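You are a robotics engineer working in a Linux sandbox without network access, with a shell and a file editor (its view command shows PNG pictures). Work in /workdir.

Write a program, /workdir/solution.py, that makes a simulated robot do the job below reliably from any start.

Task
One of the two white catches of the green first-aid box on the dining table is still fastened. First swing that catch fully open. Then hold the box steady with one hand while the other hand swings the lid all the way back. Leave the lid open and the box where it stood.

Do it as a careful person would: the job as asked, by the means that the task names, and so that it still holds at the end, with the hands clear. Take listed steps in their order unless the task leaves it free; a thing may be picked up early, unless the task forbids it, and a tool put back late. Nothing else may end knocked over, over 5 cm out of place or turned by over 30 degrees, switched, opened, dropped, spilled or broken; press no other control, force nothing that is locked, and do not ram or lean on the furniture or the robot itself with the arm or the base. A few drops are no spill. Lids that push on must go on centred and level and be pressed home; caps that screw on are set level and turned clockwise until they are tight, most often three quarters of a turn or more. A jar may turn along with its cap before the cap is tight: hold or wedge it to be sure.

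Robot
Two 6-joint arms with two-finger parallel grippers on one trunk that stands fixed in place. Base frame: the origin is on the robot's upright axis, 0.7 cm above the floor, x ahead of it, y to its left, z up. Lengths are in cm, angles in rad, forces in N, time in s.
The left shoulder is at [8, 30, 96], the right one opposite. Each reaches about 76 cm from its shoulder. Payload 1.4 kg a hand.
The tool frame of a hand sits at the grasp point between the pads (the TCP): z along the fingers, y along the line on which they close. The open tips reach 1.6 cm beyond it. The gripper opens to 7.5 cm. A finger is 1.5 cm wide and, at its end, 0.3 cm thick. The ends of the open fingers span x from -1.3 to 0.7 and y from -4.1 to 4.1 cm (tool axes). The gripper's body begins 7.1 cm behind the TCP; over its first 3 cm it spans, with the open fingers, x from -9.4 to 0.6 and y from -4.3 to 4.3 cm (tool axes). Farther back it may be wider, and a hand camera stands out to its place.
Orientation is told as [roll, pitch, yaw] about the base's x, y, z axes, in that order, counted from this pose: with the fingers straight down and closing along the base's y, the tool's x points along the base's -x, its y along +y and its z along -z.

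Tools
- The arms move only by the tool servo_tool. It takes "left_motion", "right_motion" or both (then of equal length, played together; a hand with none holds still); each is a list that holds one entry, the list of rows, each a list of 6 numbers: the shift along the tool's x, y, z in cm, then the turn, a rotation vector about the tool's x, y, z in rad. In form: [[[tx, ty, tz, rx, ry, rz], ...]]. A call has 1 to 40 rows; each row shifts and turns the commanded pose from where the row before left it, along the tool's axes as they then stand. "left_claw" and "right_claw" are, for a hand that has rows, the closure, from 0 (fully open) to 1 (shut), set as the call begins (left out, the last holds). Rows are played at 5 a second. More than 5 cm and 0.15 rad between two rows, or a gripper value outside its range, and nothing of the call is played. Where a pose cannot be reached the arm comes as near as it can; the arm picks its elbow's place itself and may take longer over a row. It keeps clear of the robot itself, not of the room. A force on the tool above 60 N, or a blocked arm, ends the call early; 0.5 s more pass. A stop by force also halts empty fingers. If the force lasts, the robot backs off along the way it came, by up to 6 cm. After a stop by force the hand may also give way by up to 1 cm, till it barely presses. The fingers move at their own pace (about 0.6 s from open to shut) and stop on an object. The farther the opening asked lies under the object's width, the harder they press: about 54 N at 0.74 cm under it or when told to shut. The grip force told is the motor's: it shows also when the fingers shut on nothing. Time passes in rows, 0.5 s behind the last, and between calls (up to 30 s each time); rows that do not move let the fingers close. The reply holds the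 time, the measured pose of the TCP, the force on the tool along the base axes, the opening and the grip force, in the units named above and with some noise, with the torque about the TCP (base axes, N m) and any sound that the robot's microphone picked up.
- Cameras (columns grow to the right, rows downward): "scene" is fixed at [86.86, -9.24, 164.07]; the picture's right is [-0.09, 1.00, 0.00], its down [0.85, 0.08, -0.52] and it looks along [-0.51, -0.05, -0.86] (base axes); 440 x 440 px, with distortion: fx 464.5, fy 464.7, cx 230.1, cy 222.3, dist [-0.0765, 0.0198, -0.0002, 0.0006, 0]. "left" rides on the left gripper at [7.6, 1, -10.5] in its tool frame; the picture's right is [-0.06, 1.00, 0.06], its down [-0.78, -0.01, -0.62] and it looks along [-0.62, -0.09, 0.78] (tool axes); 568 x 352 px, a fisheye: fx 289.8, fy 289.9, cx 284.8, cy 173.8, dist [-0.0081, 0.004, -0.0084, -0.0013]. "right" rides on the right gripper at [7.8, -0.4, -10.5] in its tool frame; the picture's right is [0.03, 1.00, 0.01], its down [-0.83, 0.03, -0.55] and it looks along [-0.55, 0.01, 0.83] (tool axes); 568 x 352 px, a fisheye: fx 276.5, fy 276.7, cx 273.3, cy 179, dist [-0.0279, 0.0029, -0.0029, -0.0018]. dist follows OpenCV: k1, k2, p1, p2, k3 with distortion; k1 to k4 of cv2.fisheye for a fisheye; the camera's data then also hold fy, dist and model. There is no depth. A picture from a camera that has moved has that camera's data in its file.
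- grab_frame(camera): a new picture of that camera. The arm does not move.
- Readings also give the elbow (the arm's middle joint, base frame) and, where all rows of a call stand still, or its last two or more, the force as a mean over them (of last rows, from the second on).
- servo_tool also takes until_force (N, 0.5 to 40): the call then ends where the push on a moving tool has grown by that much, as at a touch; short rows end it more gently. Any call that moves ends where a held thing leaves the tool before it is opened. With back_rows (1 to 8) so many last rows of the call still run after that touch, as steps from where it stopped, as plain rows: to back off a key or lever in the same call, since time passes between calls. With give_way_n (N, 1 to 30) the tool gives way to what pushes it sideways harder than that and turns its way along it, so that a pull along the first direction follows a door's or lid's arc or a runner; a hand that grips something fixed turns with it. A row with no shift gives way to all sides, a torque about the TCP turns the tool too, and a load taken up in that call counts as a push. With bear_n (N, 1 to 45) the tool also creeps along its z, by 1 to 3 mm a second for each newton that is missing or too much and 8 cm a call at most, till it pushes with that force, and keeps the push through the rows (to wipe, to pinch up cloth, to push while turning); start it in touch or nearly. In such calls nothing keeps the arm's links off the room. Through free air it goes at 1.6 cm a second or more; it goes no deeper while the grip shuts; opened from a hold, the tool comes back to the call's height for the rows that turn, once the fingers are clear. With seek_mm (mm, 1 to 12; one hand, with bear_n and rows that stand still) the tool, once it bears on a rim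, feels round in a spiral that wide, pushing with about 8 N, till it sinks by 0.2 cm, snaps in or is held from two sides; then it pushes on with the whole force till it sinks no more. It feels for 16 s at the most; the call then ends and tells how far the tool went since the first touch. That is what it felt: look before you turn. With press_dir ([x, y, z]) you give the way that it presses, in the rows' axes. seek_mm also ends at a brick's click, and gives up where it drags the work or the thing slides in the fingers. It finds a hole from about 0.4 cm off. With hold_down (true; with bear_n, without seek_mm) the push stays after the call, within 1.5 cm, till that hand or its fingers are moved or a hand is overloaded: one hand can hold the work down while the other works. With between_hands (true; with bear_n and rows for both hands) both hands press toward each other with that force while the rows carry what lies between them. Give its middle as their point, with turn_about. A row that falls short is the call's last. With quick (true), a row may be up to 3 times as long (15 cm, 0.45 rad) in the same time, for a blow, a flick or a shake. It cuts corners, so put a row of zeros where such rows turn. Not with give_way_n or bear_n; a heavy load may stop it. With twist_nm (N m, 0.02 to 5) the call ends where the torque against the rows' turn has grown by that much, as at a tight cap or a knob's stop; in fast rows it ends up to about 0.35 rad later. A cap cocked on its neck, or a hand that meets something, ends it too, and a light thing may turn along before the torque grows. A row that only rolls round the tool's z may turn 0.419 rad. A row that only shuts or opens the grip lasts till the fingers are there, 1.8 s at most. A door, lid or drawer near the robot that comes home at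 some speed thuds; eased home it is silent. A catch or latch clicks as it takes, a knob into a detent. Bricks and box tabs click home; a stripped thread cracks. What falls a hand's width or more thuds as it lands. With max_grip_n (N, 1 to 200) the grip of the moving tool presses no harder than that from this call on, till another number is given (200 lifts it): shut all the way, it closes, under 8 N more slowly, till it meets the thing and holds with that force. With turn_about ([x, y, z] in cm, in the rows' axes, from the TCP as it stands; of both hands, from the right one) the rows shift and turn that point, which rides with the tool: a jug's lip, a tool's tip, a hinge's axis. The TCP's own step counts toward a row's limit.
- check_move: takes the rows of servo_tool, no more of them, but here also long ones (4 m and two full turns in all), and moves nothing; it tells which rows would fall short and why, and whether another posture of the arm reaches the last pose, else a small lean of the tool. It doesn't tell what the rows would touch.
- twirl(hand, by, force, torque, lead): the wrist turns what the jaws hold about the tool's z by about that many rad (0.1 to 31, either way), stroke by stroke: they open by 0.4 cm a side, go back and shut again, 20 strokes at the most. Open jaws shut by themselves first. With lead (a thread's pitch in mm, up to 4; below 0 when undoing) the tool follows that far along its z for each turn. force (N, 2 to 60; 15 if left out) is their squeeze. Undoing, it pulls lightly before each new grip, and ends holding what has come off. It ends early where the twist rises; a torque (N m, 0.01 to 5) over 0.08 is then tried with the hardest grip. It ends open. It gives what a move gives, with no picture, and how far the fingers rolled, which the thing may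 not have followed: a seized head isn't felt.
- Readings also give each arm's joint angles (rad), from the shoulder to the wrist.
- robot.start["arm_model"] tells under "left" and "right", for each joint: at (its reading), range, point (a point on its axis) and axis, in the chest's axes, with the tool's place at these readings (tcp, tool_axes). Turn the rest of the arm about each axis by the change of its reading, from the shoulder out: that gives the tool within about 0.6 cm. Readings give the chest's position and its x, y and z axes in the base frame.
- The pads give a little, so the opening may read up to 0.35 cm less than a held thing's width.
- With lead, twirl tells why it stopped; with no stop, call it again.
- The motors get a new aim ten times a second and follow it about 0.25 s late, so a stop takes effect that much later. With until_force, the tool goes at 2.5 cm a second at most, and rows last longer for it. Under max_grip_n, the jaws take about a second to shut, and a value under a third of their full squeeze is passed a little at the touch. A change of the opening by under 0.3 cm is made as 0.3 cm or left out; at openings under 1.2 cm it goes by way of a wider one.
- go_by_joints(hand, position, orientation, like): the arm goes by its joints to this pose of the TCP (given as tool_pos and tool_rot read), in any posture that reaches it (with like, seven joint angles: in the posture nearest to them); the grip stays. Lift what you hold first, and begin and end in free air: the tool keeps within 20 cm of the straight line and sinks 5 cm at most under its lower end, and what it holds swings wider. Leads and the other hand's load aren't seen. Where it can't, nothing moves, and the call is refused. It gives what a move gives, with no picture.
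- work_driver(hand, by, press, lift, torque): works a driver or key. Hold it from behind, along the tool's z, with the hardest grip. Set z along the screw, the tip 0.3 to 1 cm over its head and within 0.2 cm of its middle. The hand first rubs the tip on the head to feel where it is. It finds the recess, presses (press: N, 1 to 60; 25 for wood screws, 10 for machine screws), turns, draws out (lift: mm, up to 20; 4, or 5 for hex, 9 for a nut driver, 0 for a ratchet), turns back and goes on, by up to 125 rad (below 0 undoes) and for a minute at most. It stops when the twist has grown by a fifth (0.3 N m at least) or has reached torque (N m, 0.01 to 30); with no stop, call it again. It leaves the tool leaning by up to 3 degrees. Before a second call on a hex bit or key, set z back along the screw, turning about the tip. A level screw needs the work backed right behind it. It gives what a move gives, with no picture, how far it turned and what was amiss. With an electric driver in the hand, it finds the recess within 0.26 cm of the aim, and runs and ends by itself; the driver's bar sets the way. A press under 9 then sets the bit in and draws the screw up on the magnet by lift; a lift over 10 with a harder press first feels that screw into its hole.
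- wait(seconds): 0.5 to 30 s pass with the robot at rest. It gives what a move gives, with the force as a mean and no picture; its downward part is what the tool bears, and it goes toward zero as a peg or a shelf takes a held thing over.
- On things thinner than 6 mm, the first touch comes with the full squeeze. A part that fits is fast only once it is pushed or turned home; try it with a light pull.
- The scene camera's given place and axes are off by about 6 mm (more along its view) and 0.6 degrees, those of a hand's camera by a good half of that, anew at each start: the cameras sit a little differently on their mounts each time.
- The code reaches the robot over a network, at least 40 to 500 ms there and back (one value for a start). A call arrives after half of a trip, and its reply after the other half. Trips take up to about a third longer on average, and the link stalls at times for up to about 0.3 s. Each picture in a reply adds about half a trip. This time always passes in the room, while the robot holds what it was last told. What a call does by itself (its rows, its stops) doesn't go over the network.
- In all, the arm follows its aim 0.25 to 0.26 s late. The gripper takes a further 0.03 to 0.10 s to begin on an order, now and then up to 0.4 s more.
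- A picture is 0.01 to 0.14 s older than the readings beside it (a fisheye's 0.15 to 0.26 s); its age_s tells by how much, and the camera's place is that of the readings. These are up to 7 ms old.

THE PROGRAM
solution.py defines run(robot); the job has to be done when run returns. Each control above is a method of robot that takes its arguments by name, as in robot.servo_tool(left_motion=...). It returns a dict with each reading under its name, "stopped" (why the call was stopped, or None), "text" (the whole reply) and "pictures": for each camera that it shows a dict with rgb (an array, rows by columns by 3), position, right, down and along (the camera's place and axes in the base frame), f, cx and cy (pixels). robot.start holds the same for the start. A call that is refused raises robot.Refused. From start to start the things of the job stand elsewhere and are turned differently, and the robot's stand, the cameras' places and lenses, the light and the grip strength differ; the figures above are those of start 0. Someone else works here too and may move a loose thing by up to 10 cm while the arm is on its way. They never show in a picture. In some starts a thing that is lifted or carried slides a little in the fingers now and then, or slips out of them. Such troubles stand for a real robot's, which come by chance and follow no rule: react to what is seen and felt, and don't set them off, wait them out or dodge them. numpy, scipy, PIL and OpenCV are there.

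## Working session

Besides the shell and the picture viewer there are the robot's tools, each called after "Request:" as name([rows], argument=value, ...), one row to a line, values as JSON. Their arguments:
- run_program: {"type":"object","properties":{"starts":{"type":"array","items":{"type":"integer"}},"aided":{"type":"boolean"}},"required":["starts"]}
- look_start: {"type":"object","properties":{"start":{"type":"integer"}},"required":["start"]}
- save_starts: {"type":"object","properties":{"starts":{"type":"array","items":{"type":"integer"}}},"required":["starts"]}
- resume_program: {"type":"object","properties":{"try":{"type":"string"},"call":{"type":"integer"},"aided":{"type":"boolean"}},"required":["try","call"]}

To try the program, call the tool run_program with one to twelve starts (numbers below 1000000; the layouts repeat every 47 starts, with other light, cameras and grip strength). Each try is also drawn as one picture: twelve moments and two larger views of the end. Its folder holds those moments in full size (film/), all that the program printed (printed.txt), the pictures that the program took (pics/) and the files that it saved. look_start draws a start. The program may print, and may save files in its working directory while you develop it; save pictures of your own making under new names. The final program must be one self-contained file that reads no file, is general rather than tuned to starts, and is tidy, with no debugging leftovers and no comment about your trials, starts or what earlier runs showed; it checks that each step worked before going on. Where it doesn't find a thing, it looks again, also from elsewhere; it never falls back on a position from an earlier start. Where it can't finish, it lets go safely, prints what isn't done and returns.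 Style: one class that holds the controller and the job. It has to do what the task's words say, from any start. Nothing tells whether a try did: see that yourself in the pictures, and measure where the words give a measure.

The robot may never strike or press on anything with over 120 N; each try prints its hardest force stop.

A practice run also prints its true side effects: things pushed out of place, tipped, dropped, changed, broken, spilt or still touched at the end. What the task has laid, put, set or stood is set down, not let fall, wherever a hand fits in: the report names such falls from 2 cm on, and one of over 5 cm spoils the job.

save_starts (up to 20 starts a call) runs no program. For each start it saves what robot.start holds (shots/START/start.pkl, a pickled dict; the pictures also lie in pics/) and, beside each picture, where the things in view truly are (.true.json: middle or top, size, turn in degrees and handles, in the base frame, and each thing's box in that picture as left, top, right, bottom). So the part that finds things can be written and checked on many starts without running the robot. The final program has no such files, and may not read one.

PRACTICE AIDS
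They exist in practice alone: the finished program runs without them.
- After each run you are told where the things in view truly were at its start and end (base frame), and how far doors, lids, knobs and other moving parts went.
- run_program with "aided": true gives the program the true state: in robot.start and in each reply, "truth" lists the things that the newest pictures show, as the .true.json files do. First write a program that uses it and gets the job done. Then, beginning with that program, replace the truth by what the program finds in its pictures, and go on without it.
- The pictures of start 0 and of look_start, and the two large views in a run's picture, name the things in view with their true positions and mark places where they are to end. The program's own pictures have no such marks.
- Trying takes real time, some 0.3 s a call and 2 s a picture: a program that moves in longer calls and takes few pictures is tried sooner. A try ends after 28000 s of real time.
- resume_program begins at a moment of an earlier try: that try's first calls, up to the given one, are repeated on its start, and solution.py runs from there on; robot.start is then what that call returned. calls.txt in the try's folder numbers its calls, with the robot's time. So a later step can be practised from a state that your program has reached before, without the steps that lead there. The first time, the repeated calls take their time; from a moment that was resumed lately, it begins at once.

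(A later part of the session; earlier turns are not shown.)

Request:
run_program(starts=[6,18,12,24,26,17,10], aided=true)

```text
start 6: the program ran to its end; ended at 175 s after 91 calls; force stops 0; side effects: none; picture: runs/031_start6/film.png
truly, at the start (base frame, cm): first-aid box left catch middle [43.1, 6.9, 81.8], turned to 0.0 degrees (shut 0.0, open 90.0); first-aid box middle [54.8, 9.7, 77.8], turned -35.0 degrees; first-aid box lid middle [54.7, 9.6, 82.0], turned to -0.0 degrees (shut 0.0, open 100.0); first-aid box right catch middle [54.7, -4.4, 79.0], turned to 90.0 degrees (shut 0.0, open 90.0); apple middle [68.7, 34.8, 78.9], turned 179.0 degrees; plaster pack middle [61.4, 8.8, 75.9], turned -32.0 degrees; fruit bowl middle [73.1, 34.7, 77.9], turned 179.0 degrees; apple middle [75.2, 30.9, 78.9], turned -121.0 degrees; lemon middle [75.4, 38.5, 78.5], turned -61.0 degrees
truly, at the end (base frame, cm): first-aid box left catch middle [42.6, 4.6, 79.0], turned to 90.0 degrees (shut 0.0, open 90.0); first-aid box middle [55.7, 10.0, 77.8], turned -33.0 degrees; first-aid box lid middle [61.5, 19.0, 90.1], turned to 99.9 degrees (shut 0.0, open 100.0); bandage roll middle [50.5, 18.6, 77.2]; saline bottle flap middle [45.4, 11.7, 80.0], turned to -0.0 degrees (shut 0.0, open 130.0); saline bottle middle [45.5, 11.8, 77.2], turned -33.0 degrees; bandage roll middle [54.3, 16.1, 77.2]; saline bottle flap middle [48.2, 9.9, 80.0], turned to -0.0 degrees (shut 0.0, open 130.0); saline bottle middle [48.3, 10.0, 77.2], turned -33.0 degrees; saline bottle flap middle [50.9, 8.1, 80.0], turned to -0.0 degrees (shut 0.0, open 130.0); saline bottle middle [51.0, 8.2, 77.2], turned -33.0 degrees; battery charger middle [37.2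, 77.9, 82.8], turned -41.0 degrees; fruit bowl middle [73.1, 34.7, 77.9], turned 179.0 degrees; first-aid box right catch middle [56.1, -4.1, 79.0], turned to 90.0 degrees (shut 0.0, open 90.0); lemon middle [75.4, 38.5, 78.5], turned -61.0 degrees
truly, parts that move: first-aid box left catch turns from 0 (shut) to 90 (open) degrees: 0 at the start, 0 to 90 on the way, 90 at the end; first-aid box lid turns from 0 (shut) to 100 (open) degrees: -0 at the start, -0 to 99.9 on the way, 99.9 at the end; first-aid box right catch turns from 0 (shut) to 90 (open) degrees: 90 at the start, 90 to 90 on the way, 90 at the end; saline bottle flap turns from 0 (shut) to 130 (open) degrees: -0 at the start, -0 to -0 on the way, -0 at the end; saline bottle flap turns from 0 (shut) to 130 (open) degrees: -0 at the start, -0 to -0 on the way, -0 at the end; saline bottle flap turns from 0 (shut) to 130 (open) degrees: -0 at the start, -0 to -0 on the way, -0 at the end; saline bottle flap turns from 0 (shut) to 130 (open) degrees: -0 at the start, -0 to -0 on the way, -0 at the end; saline bottle flap turns from 0 (shut) to 130 (open) degrees: -0 at the start, -0 to -0 on the way, -0 at the end
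Done: the catch and the lid are open.
END ang [90.0, 90.0, 99.9] box [0.6 0.8 0. ] 2 0 maxd 0.9 {}

start 18: the program ran to its end; ended at 863 s after 570 calls; force stops 0; side effects: none; picture: runs/031_start18/film.png
truly, at the start (base frame, cm): first-aid box left catch middle [67.5, 1.8, 82.3], turned to 0.0 degrees (shut 0.0, open 90.0); first-aid box middle [57.9, -5.3, 78.4], turned 168.0 degrees; first-aid box lid middle [57.9, -5.2, 82.6], turned to -0.0 degrees (shut 0.0, open 100.0); first-aid box right catch middle [52.4, 7.8, 79.5], turned to 90.0 degrees (shut 0.0, open 90.0); plaster pack middle [51.4, -7.0, 76.5], turned 171.0 degrees; right charger bay spring contact middle [50.9, 62.9, 84.1], slid to -0.0 (shut 0.0, open 0.3); battery charger middle [50.6, 66.5, 83.4], turned -50.0 degrees; rechargeable battery middle [39.8, 73.3, 83.0], turned -50.0 degrees
truly, at the end (base frame, cm): first-aid box left catch middle [68.6, 4.7, 79.5], turned to 90.0 degrees (shut 0.0, open 90.0); first-aid box middle [58.4, -5.1, 78.4], turned 168.0 degrees; first-aid box lid middle [56.2, -15.6, 90.6], turned to 100.0 degrees (shut 0.0, open 100.0); battery charger middle [50.6, 66.5, 83.4], turned -50.0 degrees; first-aid box right catch middle [52.9, 8.0, 79.5], turned to 90.0 degrees (shut 0.0, open 90.0); rechargeable battery middle [39.8, 73.3, 83.0], turned -50.0 degrees; rechargeable battery middle [38.5, 74.8, 83.0], turned -50.0 degrees; rechargeable battery middle [37.3, 76.4, 83.0], turned -50.0 degrees; battery tray middle [36.7, 77.0, 82.6], turned -50.0 degrees; plaster pack middle [51.9, -6.7, 76.5], turned 171.0 degrees; rechargeable battery middle [36.0, 77.9, 83.0], turned -50.0 degrees; rechargeable battery middle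 [34.7, 79.5, 83.0], turned -50.0 degrees; bandage roll middle [61.8, -10.3, 77.8]
truly, parts that move: first-aid box left catch turns from 0 (shut) to 90 (open) degrees: 0 at the start, 0 to 90 on the way, 90 at the end; first-aid box lid turns from 0 (shut) to 100 (open) degrees: -0 at the start, -0 to 100 on the way, 100 at the end; first-aid box right catch turns from 0 (shut) to 90 (open) degrees: 90 at the start, 90 to 90 on the way, 90 at the end; right charger bay spring contact slides from 0 (shut) to 3 (open) mm: -0 at the start, -0 to -0 on the way, -0 at the end; corn flake dispenser knob turns from 0 (shut) to 360 (open) degrees: -0 at the start, -0 to -0 on the way, -0 at the end; saline bottle flap turns from 0 (shut) to 130 (open) degrees: -0 at the start, -0 to -0 on the way, -0 at the end; saline bottle flap turns from 0 (shut) to 130 (open) degrees: -0 at the start, -0 to -0 on the way, -0 at the end; saline bottle flap turns from 0 (shut) to 130 (open) degrees: -0 at the start, -0 to -0 on the way, -0 at the end
Done: the catch and the lid are open.
END ang [90.0, 90.0, 100.0] box [-0.4 -0.3  0. ] 0 0 maxd 2.8 {'pry_catch': 10, 'draw_nearer': 4}

start 12: the program ran to its end; ended at 189 s after 96 calls; force stops 0; side effects: none; picture: runs/031_start12/film.png
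truly, at the start (base frame, cm): first-aid box left catch middle [61.2, -10.5, 82.8], turned to 0.0 degrees (shut 0.0, open 90.0); first-aid box middle [59.0, 1.3, 78.9], turned 52.0 degrees; first-aid box lid middle [59.1, 1.2, 83.1], turned to -0.0 degrees (shut 0.0, open 100.0); bandage roll middle [50.0, -3.2, 78.3]; apple middle [72.3, 21.0, 79.9], turned 158.0 degrees; apple middle [75.2, 28.1, 79.9], turned 98.0 degrees; fruit bowl middle [75.8, 23.7, 79.0], turned 98.0 degrees; draughts piece middle [78.6, -21.1, 77.0], turned 128.0 degrees; lemon middle [79.9, 22.1, 79.5], turned -142.0 degrees; draughts piece middle [78.8, -15.9, 77.0], turned 128.0 degrees; battery charger middle [49.3, 72.2, 83.9], turned -50.0 degrees
truly, at the end (base frame, cm): first-aid box left catch middle [72.1, -9.7, 80.1], turned to 90.0 degrees (shut 0.0, open 90.0); first-aid box middle [64.0, 1.8, 78.9], turned 70.0 degrees; first-aid box lid middle [54.6, 5.3, 91.3], turned to 94.9 degrees (shut 0.0, open 100.0); battery charger middle [49.3, 72.2, 83.9], turned -50.0 degrees; rechargeable battery middle [37.6, 77.9, 83.5], turned -44.0 degrees; apple middle [72.3, 21.0, 79.9], turned 158.0 degrees; bandage roll middle [56.7, -5.1, 78.3]; rechargeable battery middle [37.2, 80.5, 83.5], turned -50.0 degrees; apple middle [75.2, 28.1, 79.9], turned 98.0 degrees; plaster pack middle [63.2, 8.5, 77.1], turned 73.0 degrees; saline bottle flap middle [64.5, -8.6, 81.1], turned to -0.0 degrees (shut 0.0, open 130.0)
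truly, parts that move: first-aid box left catch turns from 0 (shut) to 90 (open) degrees: 0 at the start, 0 to 90 on the way, 90 at the end; first-aid box lid turns from 0 (shut) to 100 (open) degrees: -0 at the start, -0 to 100 on the way, 94.9 at the end; first-aid box right catch turns from 0 (shut) to 90 (open) degrees: 90 at the start, 90 to 90 on the way, 90 at the end; saline bottle flap turns from 0 (shut) to 130 (open) degrees: -0 at the start, -0 to -0 on the way, -0 at the end; saline bottle flap turns from 0 (shut) to 130 (open) degrees: -0 at the start, -0 to -0 on the way, -0 at the end; saline bottle flap turns from 0 (shut) to 130 (open) degrees: -0 at the start, -0 to -0 on the way, -0 at the end; saline bottle flap turns from 0 (shut) to 130 (open) degrees: -0 at the start, -0 to -0 on the way, -0 at the end; saline bottle flap turns from 0 (shut) to 130 (open) degrees: -0 at the start, -0 to -0 on the way, -0 at the end
Letting go to look again: the box is out of reach.
Letting go to look again: the box is out of reach.
Letting go to look again: the box is out of reach.
Letting go to look again: the box is out of reach.
Letting go to look again: the box is out of reach.
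Letting go to look again: the box is out of reach.
Letting go to look again: the box is out of reach.
Not done: the lid is not all the way back; the box is not where it stood.
END ang [90.0, 90.0, 94.9] box [ 3.5 -3.7  0. ] 18 0 maxd 5.0 {'draw_nearer': 7}

start 24: the program ran to its end; ended at 192 s after 90 calls; force stops 0; side effects: none; picture: runs/031_start24/film.png
truly, at the start (base frame, cm): first-aid box left catch middle [41.3, 17.3, 82.1], turned to 0.0 degrees (shut 0.0, open 90.0); first-aid box middle [51.0, 10.2, 78.2], turned -84.0 degrees; first-aid box lid middle [50.9, 10.2, 82.4], turned to -0.0 degrees (shut 0.0, open 100.0); first-aid box right catch middle [40.2, 1.1, 79.4], turned to 90.0 degrees (shut 0.0, open 90.0); plaster pack middle [54.6, 4.5, 76.2], turned -81.0 degrees; apple middle [76.0, 35.5, 79.2], turned 153.0 degrees; fruit bowl middle [79.6, 37.9, 78.3], turned 93.0 degrees; apple middle [79.4, 42.3, 79.2], turned 93.0 degrees; lemon middle [83.6, 36.0, 78.8], turned -147.0 degrees
truly, at the end (base frame, cm): first-aid box left catch middle [38.8, 17.2, 79.4], turned to 90.0 degrees (shut 0.0, open 90.0); first-aid box middle [51.1, 10.3, 78.2], turned -85.0 degrees; first-aid box lid middle [61.8, 11.3, 90.4], turned to 100.0 degrees (shut 0.0, open 100.0); saline bottle flap middle [46.1, 19.4, 80.9], turned to -0.0 degrees (shut 0.0, open 130.0); saline bottle middle [46.3, 19.4, 77.9], turned -85.0 degrees; saline bottle flap middle [46.4, 16.1, 80.9], turned to -0.0 degrees (shut 0.0, open 130.0); saline bottle middle [46.6, 16.1, 77.9], turned -85.0 degrees; saline bottle flap middle [46.7, 12.8, 80.9], turned to -0.0 degrees (shut 0.0, open 130.0); bandage roll middle [54.7, 19.7, 77.6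]; saline bottle middle [46.9, 12.9, 77.9], turned -85.0 degrees; bandage roll middle [55.1, 15.2, 77.6]; first-aid box right catch middle [40.3, 1.3, 79.4], turned to 90.0 degrees (shut 0.0, open 90.0); gauze pack middle [47.4, 4.0, 75.7], turned -87.0 degrees; battery charger middle [36.8, 79.2, 83.2], turned -38.0 degrees; plaster pack middle [54.7, 4.6, 76.2], turned -82.0 degrees; apple middle [76.0, 35.5, 79.2], turned 153.0 degrees
truly, parts that move: first-aid box left catch turns from 0 (shut) to 90 (open) degrees: 0 at the start, 0 to 90 on the way, 90 at the end; first-aid box lid turns from 0 (shut) to 100 (open) degrees: -0 at the start, -0 to 100 on the way, 100 at the end; first-aid box right catch turns from 0 (shut) to 90 (open) degrees: 90 at the start, 90 to 90 on the way, 90 at the end; saline bottle flap turns from 0 (shut) to 130 (open) degrees: -0 at the start, -0 to -0 on the way, -0 at the end; saline bottle flap turns from 0 (shut) to 130 (open) degrees: -0 at the start, -0 to -0 on the way, -0 at the end; saline bottle flap turns from 0 (shut) to 130 (open) degrees: -0 at the start, -0 to -0 on the way, -0 at the end; saline bottle flap turns from 0 (shut) to 130 (open) degrees: -0 at the start, -0 to -0 on the way, -0 at the end; saline bottle flap turns from 0 (shut) to 130 (open) degrees: -0 at the start, -0 to -0 on the way, -0 at the end
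trk- Done: the catch and the lid are open.
END ang [90.0, 90.0, 100.0] box [-0.1  0.1  0. ] -1 0 maxd 0.1 {}

start 26: the program ran to its end; ended at 239 s after 113 calls; force stops 0; side effects: none; picture: runs/031_start26/film.png
truly, at the start (base frame, cm): first-aid box left catch middle [65.8, -5.2, 81.8], turned to 0.0 degrees (shut 0.0, open 90.0); first-aid box middle [53.8, -4.9, 77.9], turned 131.0 degrees; first-aid box lid middle [53.9, -4.9, 82.1], turned to -0.0 degrees (shut 0.0, open 100.0); first-aid box right catch middle [57.4, 8.7, 79.1], turned to 90.0 degrees (shut 0.0, open 90.0); plaster pack middle [47.6, -2.3, 76.0], turned 134.0 degrees; gauze pack middle [53.2, 2.4, 75.4], turned 129.0 degrees; right charger bay spring contact middle [49.9, 68.6, 83.6], slid to -0.0 (shut 0.0, open 0.3); left charger bay spring contact middle [45.9, 73.1, 83.6], slid to -0.0 (shut 0.0, open 0.3); battery charger middle [49.5, 72.3, 82.9], turned -48.0 degrees
truly, at the end (base frame, cm): first-aid box left catch middle [67.8, -5.2, 79.1], turned to 90.0 degrees (shut 0.0, open 90.0); first-aid box middle [53.7, -5.6, 77.9], turned 126.0 degrees; first-aid box lid middle [45.3, -11.9, 90.2], turned to 98.2 degrees (shut 0.0, open 100.0); bandage roll middle [55.5, -15.5, 77.3]; bandage roll middle [52.8, -11.8, 77.3]; battery charger middle [49.5, 72.3, 82.9], turned -48.0 degrees; saline bottle flap middle [62.7, -10.7, 80.0], turned to -0.0 degrees (shut 0.0, open 130.0); first-aid box right catch middle [58.3, 7.7, 79.1], turned to 90.0 degrees (shut 0.0, open 90.0); plaster pack middle [47.7, -2.5, 76.0], turned 130.0 degrees; saline bottle flap middle [60.7, -8.0, 80.0], turned to -0.0 degrees (shut 0.0, open 130.0); saline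 bottle middle [62.6, -10.8, 77.3], turned 127.0 degrees; saline bottle flap middle [58.7, -5.4, 80.0], turned to -0.0 degrees (shut 0.0, open 130.0); saline bottle middle [60.6, -8.1, 77.3], turned 127.0 degrees; saline bottle middle [58.6, -5.5, 77.3], turned 127.0 degrees
truly, parts that move: first-aid box left catch turns from 0 (shut) to 90 (open) degrees: 0 at the start, 0 to 90 on the way, 90 at the end; first-aid box lid turns from 0 (shut) to 100 (open) degrees: -0 at the start, -0 to 98.2 on the way, 98.2 at the end; first-aid box right catch turns from 0 (shut) to 90 (open) degrees: 90 at the start, 90 to 90 on the way, 90 at the end; right charger bay spring contact slides from 0 (shut) to 3 (open) mm: -0 at the start, -0 to -0 on the way, -0 at the end; left charger bay spring contact slides from 0 (shut) to 3 (open) mm: -0 at the start, -0 to -0 on the way, -0 at the end; saline bottle flap turns from 0 (shut) to 130 (open) degrees: -0 at the start, -0 to -0 on the way, -0 at the end; saline bottle flap turns from 0 (shut) to 130 (open) degrees: -0 at the start, -0 to -0 on the way, -0 at the end; saline bottle flap turns from 0 (shut) to 130 (open) degrees: -0 at the start, -0 to -0 on the way, -0 at the end
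110 stopped in row 4 (left hand): the held thing left the tool; the commanded pose is now the measured one
Done: the catch and the lid are open.
END ang [90.0, 90.0, 98.2] box [-0.5  0.5  0. ] -5 0 maxd 2.1 {}

start 17: the program ran to its end; ended at 355 s after 217 calls; force stops 0; side effects: none; picture: runs/031_start17/film.png
truly, at the start (base frame, cm): first-aid box left catch middle [52.2, 8.6, 81.5], turned to 0.0 degrees (shut 0.0, open 90.0); first-aid box middle [57.2, -2.3, 77.6], turned -113.0 degrees; first-aid box lid middle [57.2, -2.3, 81.8], turned to -0.0 degrees (shut 0.0, open 100.0); first-aid box right catch middle [43.4, -5.1, 78.8], turned to 90.0 degrees (shut 0.0, open 90.0); apple middle [67.9, 23.7, 78.6], turned -160.0 degrees; lemon middle [72.8, 29.6, 78.2], turned -40.0 degrees; fruit bowl middle [72.1, 25.2, 77.7], turned -160.0 degrees; apple middle [75.4, 22.4, 78.6], turned -100.0 degrees
truly, at the end (base frame, cm): first-aid box left catch middle [50.1, 9.8, 78.8], turned to 90.0 degrees (shut 0.0, open 90.0); first-aid box middle [57.5, -2.2, 77.6], turned -114.0 degrees; first-aid box lid middle [67.3, -6.6, 89.8], turned to 100.0 degrees (shut 0.0, open 100.0); first-aid box right catch middle [43.6, -4.8, 78.8], turned to 90.0 degrees (shut 0.0, open 90.0); apple middle [67.9, 23.7, 78.6], turned -160.0 degrees; gauze pack middle [51.1, -6.0, 75.0], turned -116.0 degrees; plaster pack middle [57.8, -8.9, 75.6], turned -111.0 degrees; saline bottle flap middle [57.5, 8.1, 80.3], turned to -0.0 degrees (shut 0.0, open 130.0); saline bottle middle [57.7, 8.1, 77.3], turned -114.0 degrees; saline bottle flap middle [56.2, 5.1, 80.3], turned to -0.0 degrees (shut 0.0, open 130.0); lemon middle [72.8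, 29.6, 78.2], turned -40.0 degrees; fruit bowl middle [72.1, 25.2, 77.7], turned -160.0 degrees; saline bottle middle [56.4, 5.1, 77.3], turned -114.0 degrees
truly, parts that move: first-aid box left catch turns from 0 (shut) to 90 (open) degrees: 0 at the start, 0 to 90 on the way, 90 at the end; first-aid box lid turns from 0 (shut) to 100 (open) degrees: -0 at the start, -0 to 100 on the way, 100 at the end; first-aid box right catch turns from 0 (shut) to 90 (open) degrees: 90 at the start, 90 to 90 on the way, 90 at the end; saline bottle flap turns from 0 (shut) to 130 (open) degrees: -0 at the start, -0 to -0 on the way, -0 at the end; saline bottle flap turns from 0 (shut) to 130 (open) degrees: -0 at the start, -0 to -0 on the way, -0 at the end; saline bottle flap turns from 0 (shut) to 130 (open) degrees: -0 at the start, -0 to -0 on the way, -0 at the end; saline bottle flap turns from 0 (shut) to 130 (open) degrees: -0 at the start, -0 to -0 on the way, -0 at the end; saline bottle flap turns from 0 (shut) to 130 (open) degrees: -0 at the start, -0 to -0 on the way, -0 at the end
Done: the catch and the lid are open.
END ang [90.0, 90.0, 100.0] box [-0.2  0.2  0. ] -1 0 maxd 0.3 {'pry_catch': 4, 'draw_nearer': 1}

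start 10: the program ran to its end; ended at 221 s after 103 calls; force stops 0; side effects: none; picture: runs/031_start10/film.png
truly, at the start (base frame, cm): first-aid box left catch middle [55.5, -13.4, 83.4], turned to 0.0 degrees (shut 0.0, open 90.0); first-aid box middle [51.2, -2.2, 79.4], turned 63.0 degrees; first-aid box lid middle [51.2, -2.2, 83.6], turned to -0.0 degrees (shut 0.0, open 100.0); bandage roll middle [43.2, -8.3, 78.8]; bandage roll middle [45.2, -4.2, 78.8]; plaster pack middle [51.2, 4.5, 77.6], turned 66.0 degrees; right charger bay spring contact middle [50.6, 62.5, 85.1], slid to -0.0 (shut 0.0, open 0.3); battery charger middle [50.4, 66.1, 84.4], turned -52.0 degrees; first-aid box right catch middle [65.2, -0.3, 80.6], turned to 90.0 degrees (shut 0.0, open 90.0); apple middle [78.2, 18.1, 80.5], turned 158.0 degrees; draughts piece middle [80.4, -33.0, 77.6], turned 118.0 degrees; draughts piece middle [81.6, -28.0, 77.6], turned 118.0 degrees
truly, at the end (base frame, cm): first-aid box left catch middle [57.6, -14.8, 80.6], turned to 90.0 degrees (shut 0.0, open 90.0); first-aid box middle [50.9, -2.4, 79.4], turned 63.0 degrees; first-aid box lid middle [41.3, 2.5, 91.6], turned to 100.0 degrees (shut 0.0, open 100.0); saline bottle flap middle [50.3, -12.8, 82.3], turned to -0.0 degrees (shut 0.0, open 130.0); saline bottle middle [50.1, -12.7, 79.2], turned 63.0 degrees; bandage roll middle [42.8, -8.5, 78.8]; saline bottle flap middle [51.8, -9.8, 82.3], turned to -0.0 degrees (shut 0.0, open 130.0); saline bottle middle [51.6, -9.7, 79.2], turned 63.0 degrees; saline bottle flap middle [53.3, -6.9, 82.3], turned to -0.0 degrees (shut 0.0, open 130.0); bandage roll middle [44.9, -4.4, 78.8]; saline bottle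 middle [53.1, -6.8, 79.2], turned 63.0 degrees; plaster pack middle [50.9, 4.3, 77.6], turned 66.0 degrees
truly, parts that move: first-aid box left catch turns from 0 (shut) to 90 (open) degrees: 0 at the start, 0 to 90 on the way, 90 at the end; first-aid box lid turns from 0 (shut) to 100 (open) degrees: -0 at the start, -0 to 100 on the way, 100 at the end; right charger bay spring contact slides from 0 (shut) to 3 (open) mm: -0 at the start, -0 to -0 on the way, -0 at the end; first-aid box right catch turns from 0 (shut) to 90 (open) degrees: 90 at the start, 90 to 90 on the way, 90 at the end; saline bottle flap turns from 0 (shut) to 130 (open) degrees: -0 at the start, -0 to -0 on the way, -0 at the end; saline bottle flap turns from 0 (shut) to 130 (open) degrees: -0 at the start, -0 to -0 on the way, -0 at the end; saline bottle flap turns from 0 (shut) to 130 (open) degrees: -0 at the start, -0 to -0 on the way, -0 at the end
trk- Done: the catch and the lid are open.
END ang [90.0, 90.0, 100.0] box [-0.3  0.2  0. ] 0 0 maxd 0.4 {}
```

```bash
cd /workdir && dev/L 031_start12 70 90 | cut -c1-160 | grep -v "^PLAN pry" | head -30; cat > dev/PR <<'EOF'
#!/bin/bash
# the press before each pry and the pry itself
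for r in "$@"; do grep -E "PLAN pry|^ +[0-9]+ +[0-9.]+ [lr] " /workdir/runs/$r/log.txt | sed -E 's/ +/ /g; s/\[ /[/g; s/ \]/]/g; s/, 90.0, -?0.0\]/]/' | awk '/PLAN/{print;next} /w [012]\.[0-9]* [0-9]*N/ && !/w 0.0 / && p ~ /w 0.0 / && p ~ /ang \[0/ {print p; print} {p=$0}' | cut -c1-130; done
EOF
chmod +x dev/PR; dev/PR 031_start17 031_start18
```

```text
PLAN lid right slide 1.3 spot [0. -9.3 5.8] z [0.87 0. -0.5] x [-0. 1. -0.] spin [100. 0. 0.] tip [1.87 -9.3 9.05] hold [-10. 10.16 4.5] z [0.49 -0.59 -0.64] cr
 70 125.1 r a 16.4 off [-0.47 0.25] dq [7 -27 0 5 -6 11] F [9 0 -1] w 7.5 0N lid[14.4] box [0. 0.1 0.] 0 0
 70 125.1 l [-10.08 9.39 4.18] dq [-3 4 -3 5 -1 -6] F [-3 3 1] w 0.0 37N lid[14.4] box [0. 0.1 0.] 0 0
 TRK 19 True 0.91 [0.05 0.17] -0.6 lid 14.6
 LOC 20 r 0.89 81 a 16.0 off [-0.38 0.04] jump [0. -0.12 -0.09] err [-0.8 1.1 -1.1] [-0. -1.2 1.2] [90. 90. 14.6]
 73 133.3 r a 36.8 off [-0.07 -0.11] dq [7 -28 13 -7 -8 13] F [9 1 0] w 7.5 0N lid[35.6] box [0.2 0.2 0.] 1 0
 73 133.3 l [-10.13 9.01 3.75] dq [-3 -6 1 -2 -4 -7] F [-2 4 1] w 0.0 37N lid[35.6] box [0.2 0.2 0.] 1 0
 TRK 21 True 0.90 [0.3 0.21] 0.1 lid 35.8
 LOC 22 r 0.88 73 a 37.0 off [-0.34 -0.18] jump [0.06 -0. 0.06] err [-0.7 1.1 -1.1] [-0.2 -1.1 1.2] [90. 90. 35.8]
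 76 141.6 r a 59.0 off [-0.21 -0.5] dq [6 -16 3 3 -7 5] F [7 1 1] w 7.5 0N lid[58.0] box [0.4 0.1 0.] 1 0
 76 141.6 l [-10.31 8.88 3.52] dq [-4 -14 11 -18 -4 -9] F [-3 5 1] w 0.0 37N lid[58.0] box [0.4 0.1 0.] 1 0
 TRK 23 True 0.89 [0.4 0.12] 0.9 lid 58.3
 LOC 24 r 0.92 111 a 59.9 off [-0.32 -0.52] jump [0.02 0.08 0.12] err [-0.8 1.2 -0.9] [0. -1.2 1.1] [90. 90. 58.3]
 79 149.9 r a 81.2 off [0.01 -0.34] dq [4 -16 13 6 -5 5] F [6 2 1] w 7.5 0N lid[80.0] box [0.6 -0.1 0.] 2 0
 79 149.9 l [-10.34 8.73 3.28] dq [-5 -24 20 -20 -6 -12] F [-3 4 2] w 0.0 37N lid[80.0] box [0.6 -0.1 0.] 2 0
 TRK 25 True 0.95 [0.55 -0.07] 1.9 lid 80.6
 LOC 26 r 0.93 162 a 82.1 off [0.01 -0.29] jump [0.07 0.09 0.02] err [-0.8 1.3 -0.9] [-0.1 -1.2 1.1] [90. 90. 80.6]
 82 157.9 r a 101.3 off [-0.16 0.32] dq [11 -22 18 -9 -13 12] F [7 2 1] w 7.5 0N lid[100.0] box [0.6 -0.3 0.] 3 0
 82 157.9 l [-10.43 8.68 3.14] dq [-6 -29 23 -15 -6 -14] F [-3 4 2] w 0.0 37N lid[100.0] box [0.6 -0.3 0.] 3 0
 TRK 27 True 0.95 [0.61 -0.32] 2.8 lid 100.0
 LOC 28 r 0.92 146 a 101.6 off [-0.1 0.29] jump [-0.08 -0.2 0.03] err [-0.7 1.1 -0.9] [-0.3 -0.9 1.6] [90. 90. 100.]
withdraw right
 85 163.4 r [-1.69 9.63 34.92] dq [-6 -17 -6 3 -10 0] F [0 1 -2] w 7.5 0N lid[100.0] box [0.6 -0.3 0.] 3 0
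 86 171.5 r [-47.65 -3.21 18.79] dq [-3 7 -1 -1 1 -7] F [-1 0 0] w 7.5 0N lid[100.0] box [0.6 -0.3 0.] 3 0
put_back left
withdraw left
 87 174.2 l [-12.5 11.03 7.66] dq [3 -56 25 4 12 0] F [1 1 -2] w 0.0 37N lid[100.0] box [0.6 -0.3 0.] 3 0
 89 184.9 l [16.32 41.01 17.57] dq [-24 -1 -19 36 -8 -15] F [0 0 1] w 0.0 37N lid[94.9] box [3.5 -3.7 0.] 18 0
survey
 SURVEY [3.45 -3.6] 17.5 [90. 90. 95.2] lid[94.9] box [3.5 -3.7 0.] 18 0
PLAN pry right z [-0.73 -0.02 -0.69] y [-0.2 -0.95 0.24] x [0.66 -0.31 -0.69]
 24 32.3 r [-8.02 -8.15 8.03] dq [7 114 61 220 61 -11] F [4 1 15] w 0.0 34N ang [0.0] box [0. 0. 0.] 0 0
 25 33.7 r [-8. -7.12 8.29] dq [13 113 72 223 36 0] F [4 1 14] w 2.15 0N ang [0.0] box [0. 0. 0.] 0 0
 49 64.5 r [-7.78 -8.62 7.5] dq [22 147 102 299 51 0] F [5 0 20] w 0.0 40N ang [0.1] box [0. 0. 0.] 0 0
 50 65.9 r [-7.65 -7.66 7.74] dq [32 148 107 304 36 7] F [4 -2 20] w 2.12 0N ang [0.0] box [0. 0. 0.] 0 0
PLAN pry right z [-0.73 -0.02 -0.69] y [-0.2 -0.95 0.24] x [0.66 -0.31 -0.69]
PLAN pry right z [-0.73 -0.02 -0.69] y [-0.2 -0.95 0.24] x [0.66 -0.31 -0.69]
 95 147.6 r [-7.85 -8.17 7.92] dq [5 106 75 205 67 -8] F [5 2 15] w 0.0 34N ang [0.0] box [0. 0. 0.] 0 0
 96 149.0 r [-7.79 -7.16 8.23] dq [14 110 74 221 47 -6] F [3 1 15] w 2.15 0N ang [0.0] box [0. 0. 0.] 0 0
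 126 186.6 r [-7.73 -8.79 7.58] dq [21 150 100 307 56 -5] F [2 -2 19] w 0.0 37N ang [0.0] box [0. 0. 0.] 0 0
 127 188.0 r [-7.95 -10.52 7.83] dq [5 154 108 273 90 -8] F [0 0 20] w 2.15 0N ang [90.0] box [0. 0. 0.] 0 0 heard: click
PLAN pry right z [-0.71 -0.26 -0.66] y [0. -0.93 0.37] x [0.71 -0.26 -0.66]
 46 55.7 r [-8.32 -7.59 8.01] dq [6 117 82 230 -24 -21] F [-5 -3 15] w 0.0 44N ang [0.0] box [0. -0. 0.] 0 0
 47 57.1 r [-8.6 -7.48 8.48] dq [7 121 85 232 -36 -16] F [-2 -3 14] w 2.14 0N ang [0.0] box [-0.1 -0.2 0.] 1 0
 84 103.5 r [-7.61 -7.41 7.75] dq [26 182 101 321 -65 -23] F [4 -2 22] w 0.0 39N ang [0.1] box [-0.1 -0.2 0.] 1 0
 85 104.9 r [-7.84 -7.49 8.22] dq [27 183 111 323 -64 -13] F [0 -4 23] w 2.14 0N ang [0.0] box [-0.2 -0.5 0.] 1 0
PLAN pry right z [-0.42 -0.28 -0.86] y [0. -0.95 0.31] x [0.91 -0.13 -0.4]
PLAN pry right z [-0.71 -0.26 -0.66] y [0. -0.93 0.37] x [0.71 -0.26 -0.66]
 135 194.3 r [-8.23 -7.35 8.12] dq [8 124 60 242 -22 -18] F [2 1 15] w 0.0 45N ang [0.0] box [0.2 -0.6 0.] 1 0
 136 195.7 r [-8.36 -7.28 8.64] dq [8 120 87 220 -29 -19] F [-3 -2 14] w 2.14 0N ang [0.0] box [0.1 -0.8 0.] 2 0
 179 251.8 r [-8.22 -7.37 7.57] dq [25 178 88 330 -62 -19] F [-4 -6 20] w 0.0 44N ang [0.1] box [0.1 -0.8 0.] 2 0
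 180 253.2 r [-7.87 -8.35 8.1] dq [14 173 112 325 -52 -20] F [-4 -3 21] w 2.14 0N ang [0.0] box [-0.2 -1.2 0.] 3 0
PLAN pry right z [-0.42 -0.28 -0.86] y [0. -0.95 0.31] x [0.91 -0.13 -0.4]
PLAN pry right z [-0.71 -0.26 -0.66] y [0. -0.93 0.37] x [0.71 -0.26 -0.66]
 244 355.9 r [-8.35 -7.36 8.1] dq [7 124 67 247 -19 -19] F [3 0 13] w 0.0 45N ang [0.0] box [0.2 -1.2 0.] 3 0
 245 357.3 r [-8.66 -7.19 8.53] dq [8 130 63 255 -31 -17] F [2 2 15] w 2.14 0N ang [0.0] box [0.2 -1.4 0.] 4 0
 292 413.9 r [-8. -7.32 7.72] dq [26 169 111 316 -59 -20] F [3 -2 21] w 0.0 39N ang [0.0] box [0.1 -1.5 0.] 4 0
 293 415.3 r [-7.39 -8.6 8.19] dq [11 170 118 321 -38 -20] F [0 -2 21] w 2.14 0N ang [0.0] box [-0. -1.8 0.] 6 0
PLAN pry right z [-0.5 -0.24 -0.83] y [0. -0.96 0.28] x [0.87 -0.14 -0.48]
PLAN pry right z [-0.71 -0.24 -0.66] y [0. -0.94 0.34] x [0.71 -0.24 -0.66]
 347 508.8 r [-8.19 -7.25 8.] dq [8 139 27 268 -14 -17] F [4 2 14] w 0.0 41N ang [0.0] box [1.1 -1.5 0.] 5 0
 348 510.2 r [-8.45 -7.1 8.46] dq [10 139 44 257 -20 -11] F [0 0 14] w 2.14 0N ang [0.0] box [1. -1.7 0.] 6 0
 387 557.5 r [-7.94 -7.17 7.5] dq [26 174 100 327 -60 -15] F [-2 -3 21] w 0.0 38N ang [0.0] box [1. -1.7 0.] 6 0
 388 558.9 r [-7.25 -8.49 7.96] dq [12 177 105 329 -35 -11] F [-2 -2 21] w 2.14 0N ang [0.0] box [0.8 -2.1 0.] 7 0
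PLAN pry right z [-0.5 -0.21 -0.84] y [0. -0.97 0.24] x [0.87 -0.12 -0.49]
PLAN pry left z [-0.73 -0.04 -0.68] y [-0.2 -0.94 0.28] x [0.65 -0.34 -0.68]
 448 657.1 l [-7.44 -7.74 8.03] dq [-13 119 75 223 -48 11] F [0 -1 15] w 0.0 45N ang [0.0] box [1.8 -1.8 0.] 7 0
 449 658.5 l [-7.71 -8.61 8.4] dq [-2 123 78 216 -59 12] F [1 -1 16] w 2.18 0N ang [0.0] box [1.7 -2. 0.] 8 0
 479 694.3 l [-7.07 -7.68 7.25] dq [-26 146 102 296 -19 6] F [1 -4 18] w 0.0 39N ang [0.1] box [1.8 -2.1 0.] 8 0
 480 695.7 l [-5.2 -11.48 3.61] dq [4 124 65 215 -57 18] F [2 0 16] w 2.14 0N ang [90.0] box [2.2 -1.7 0.] 9 0 heard: click
```

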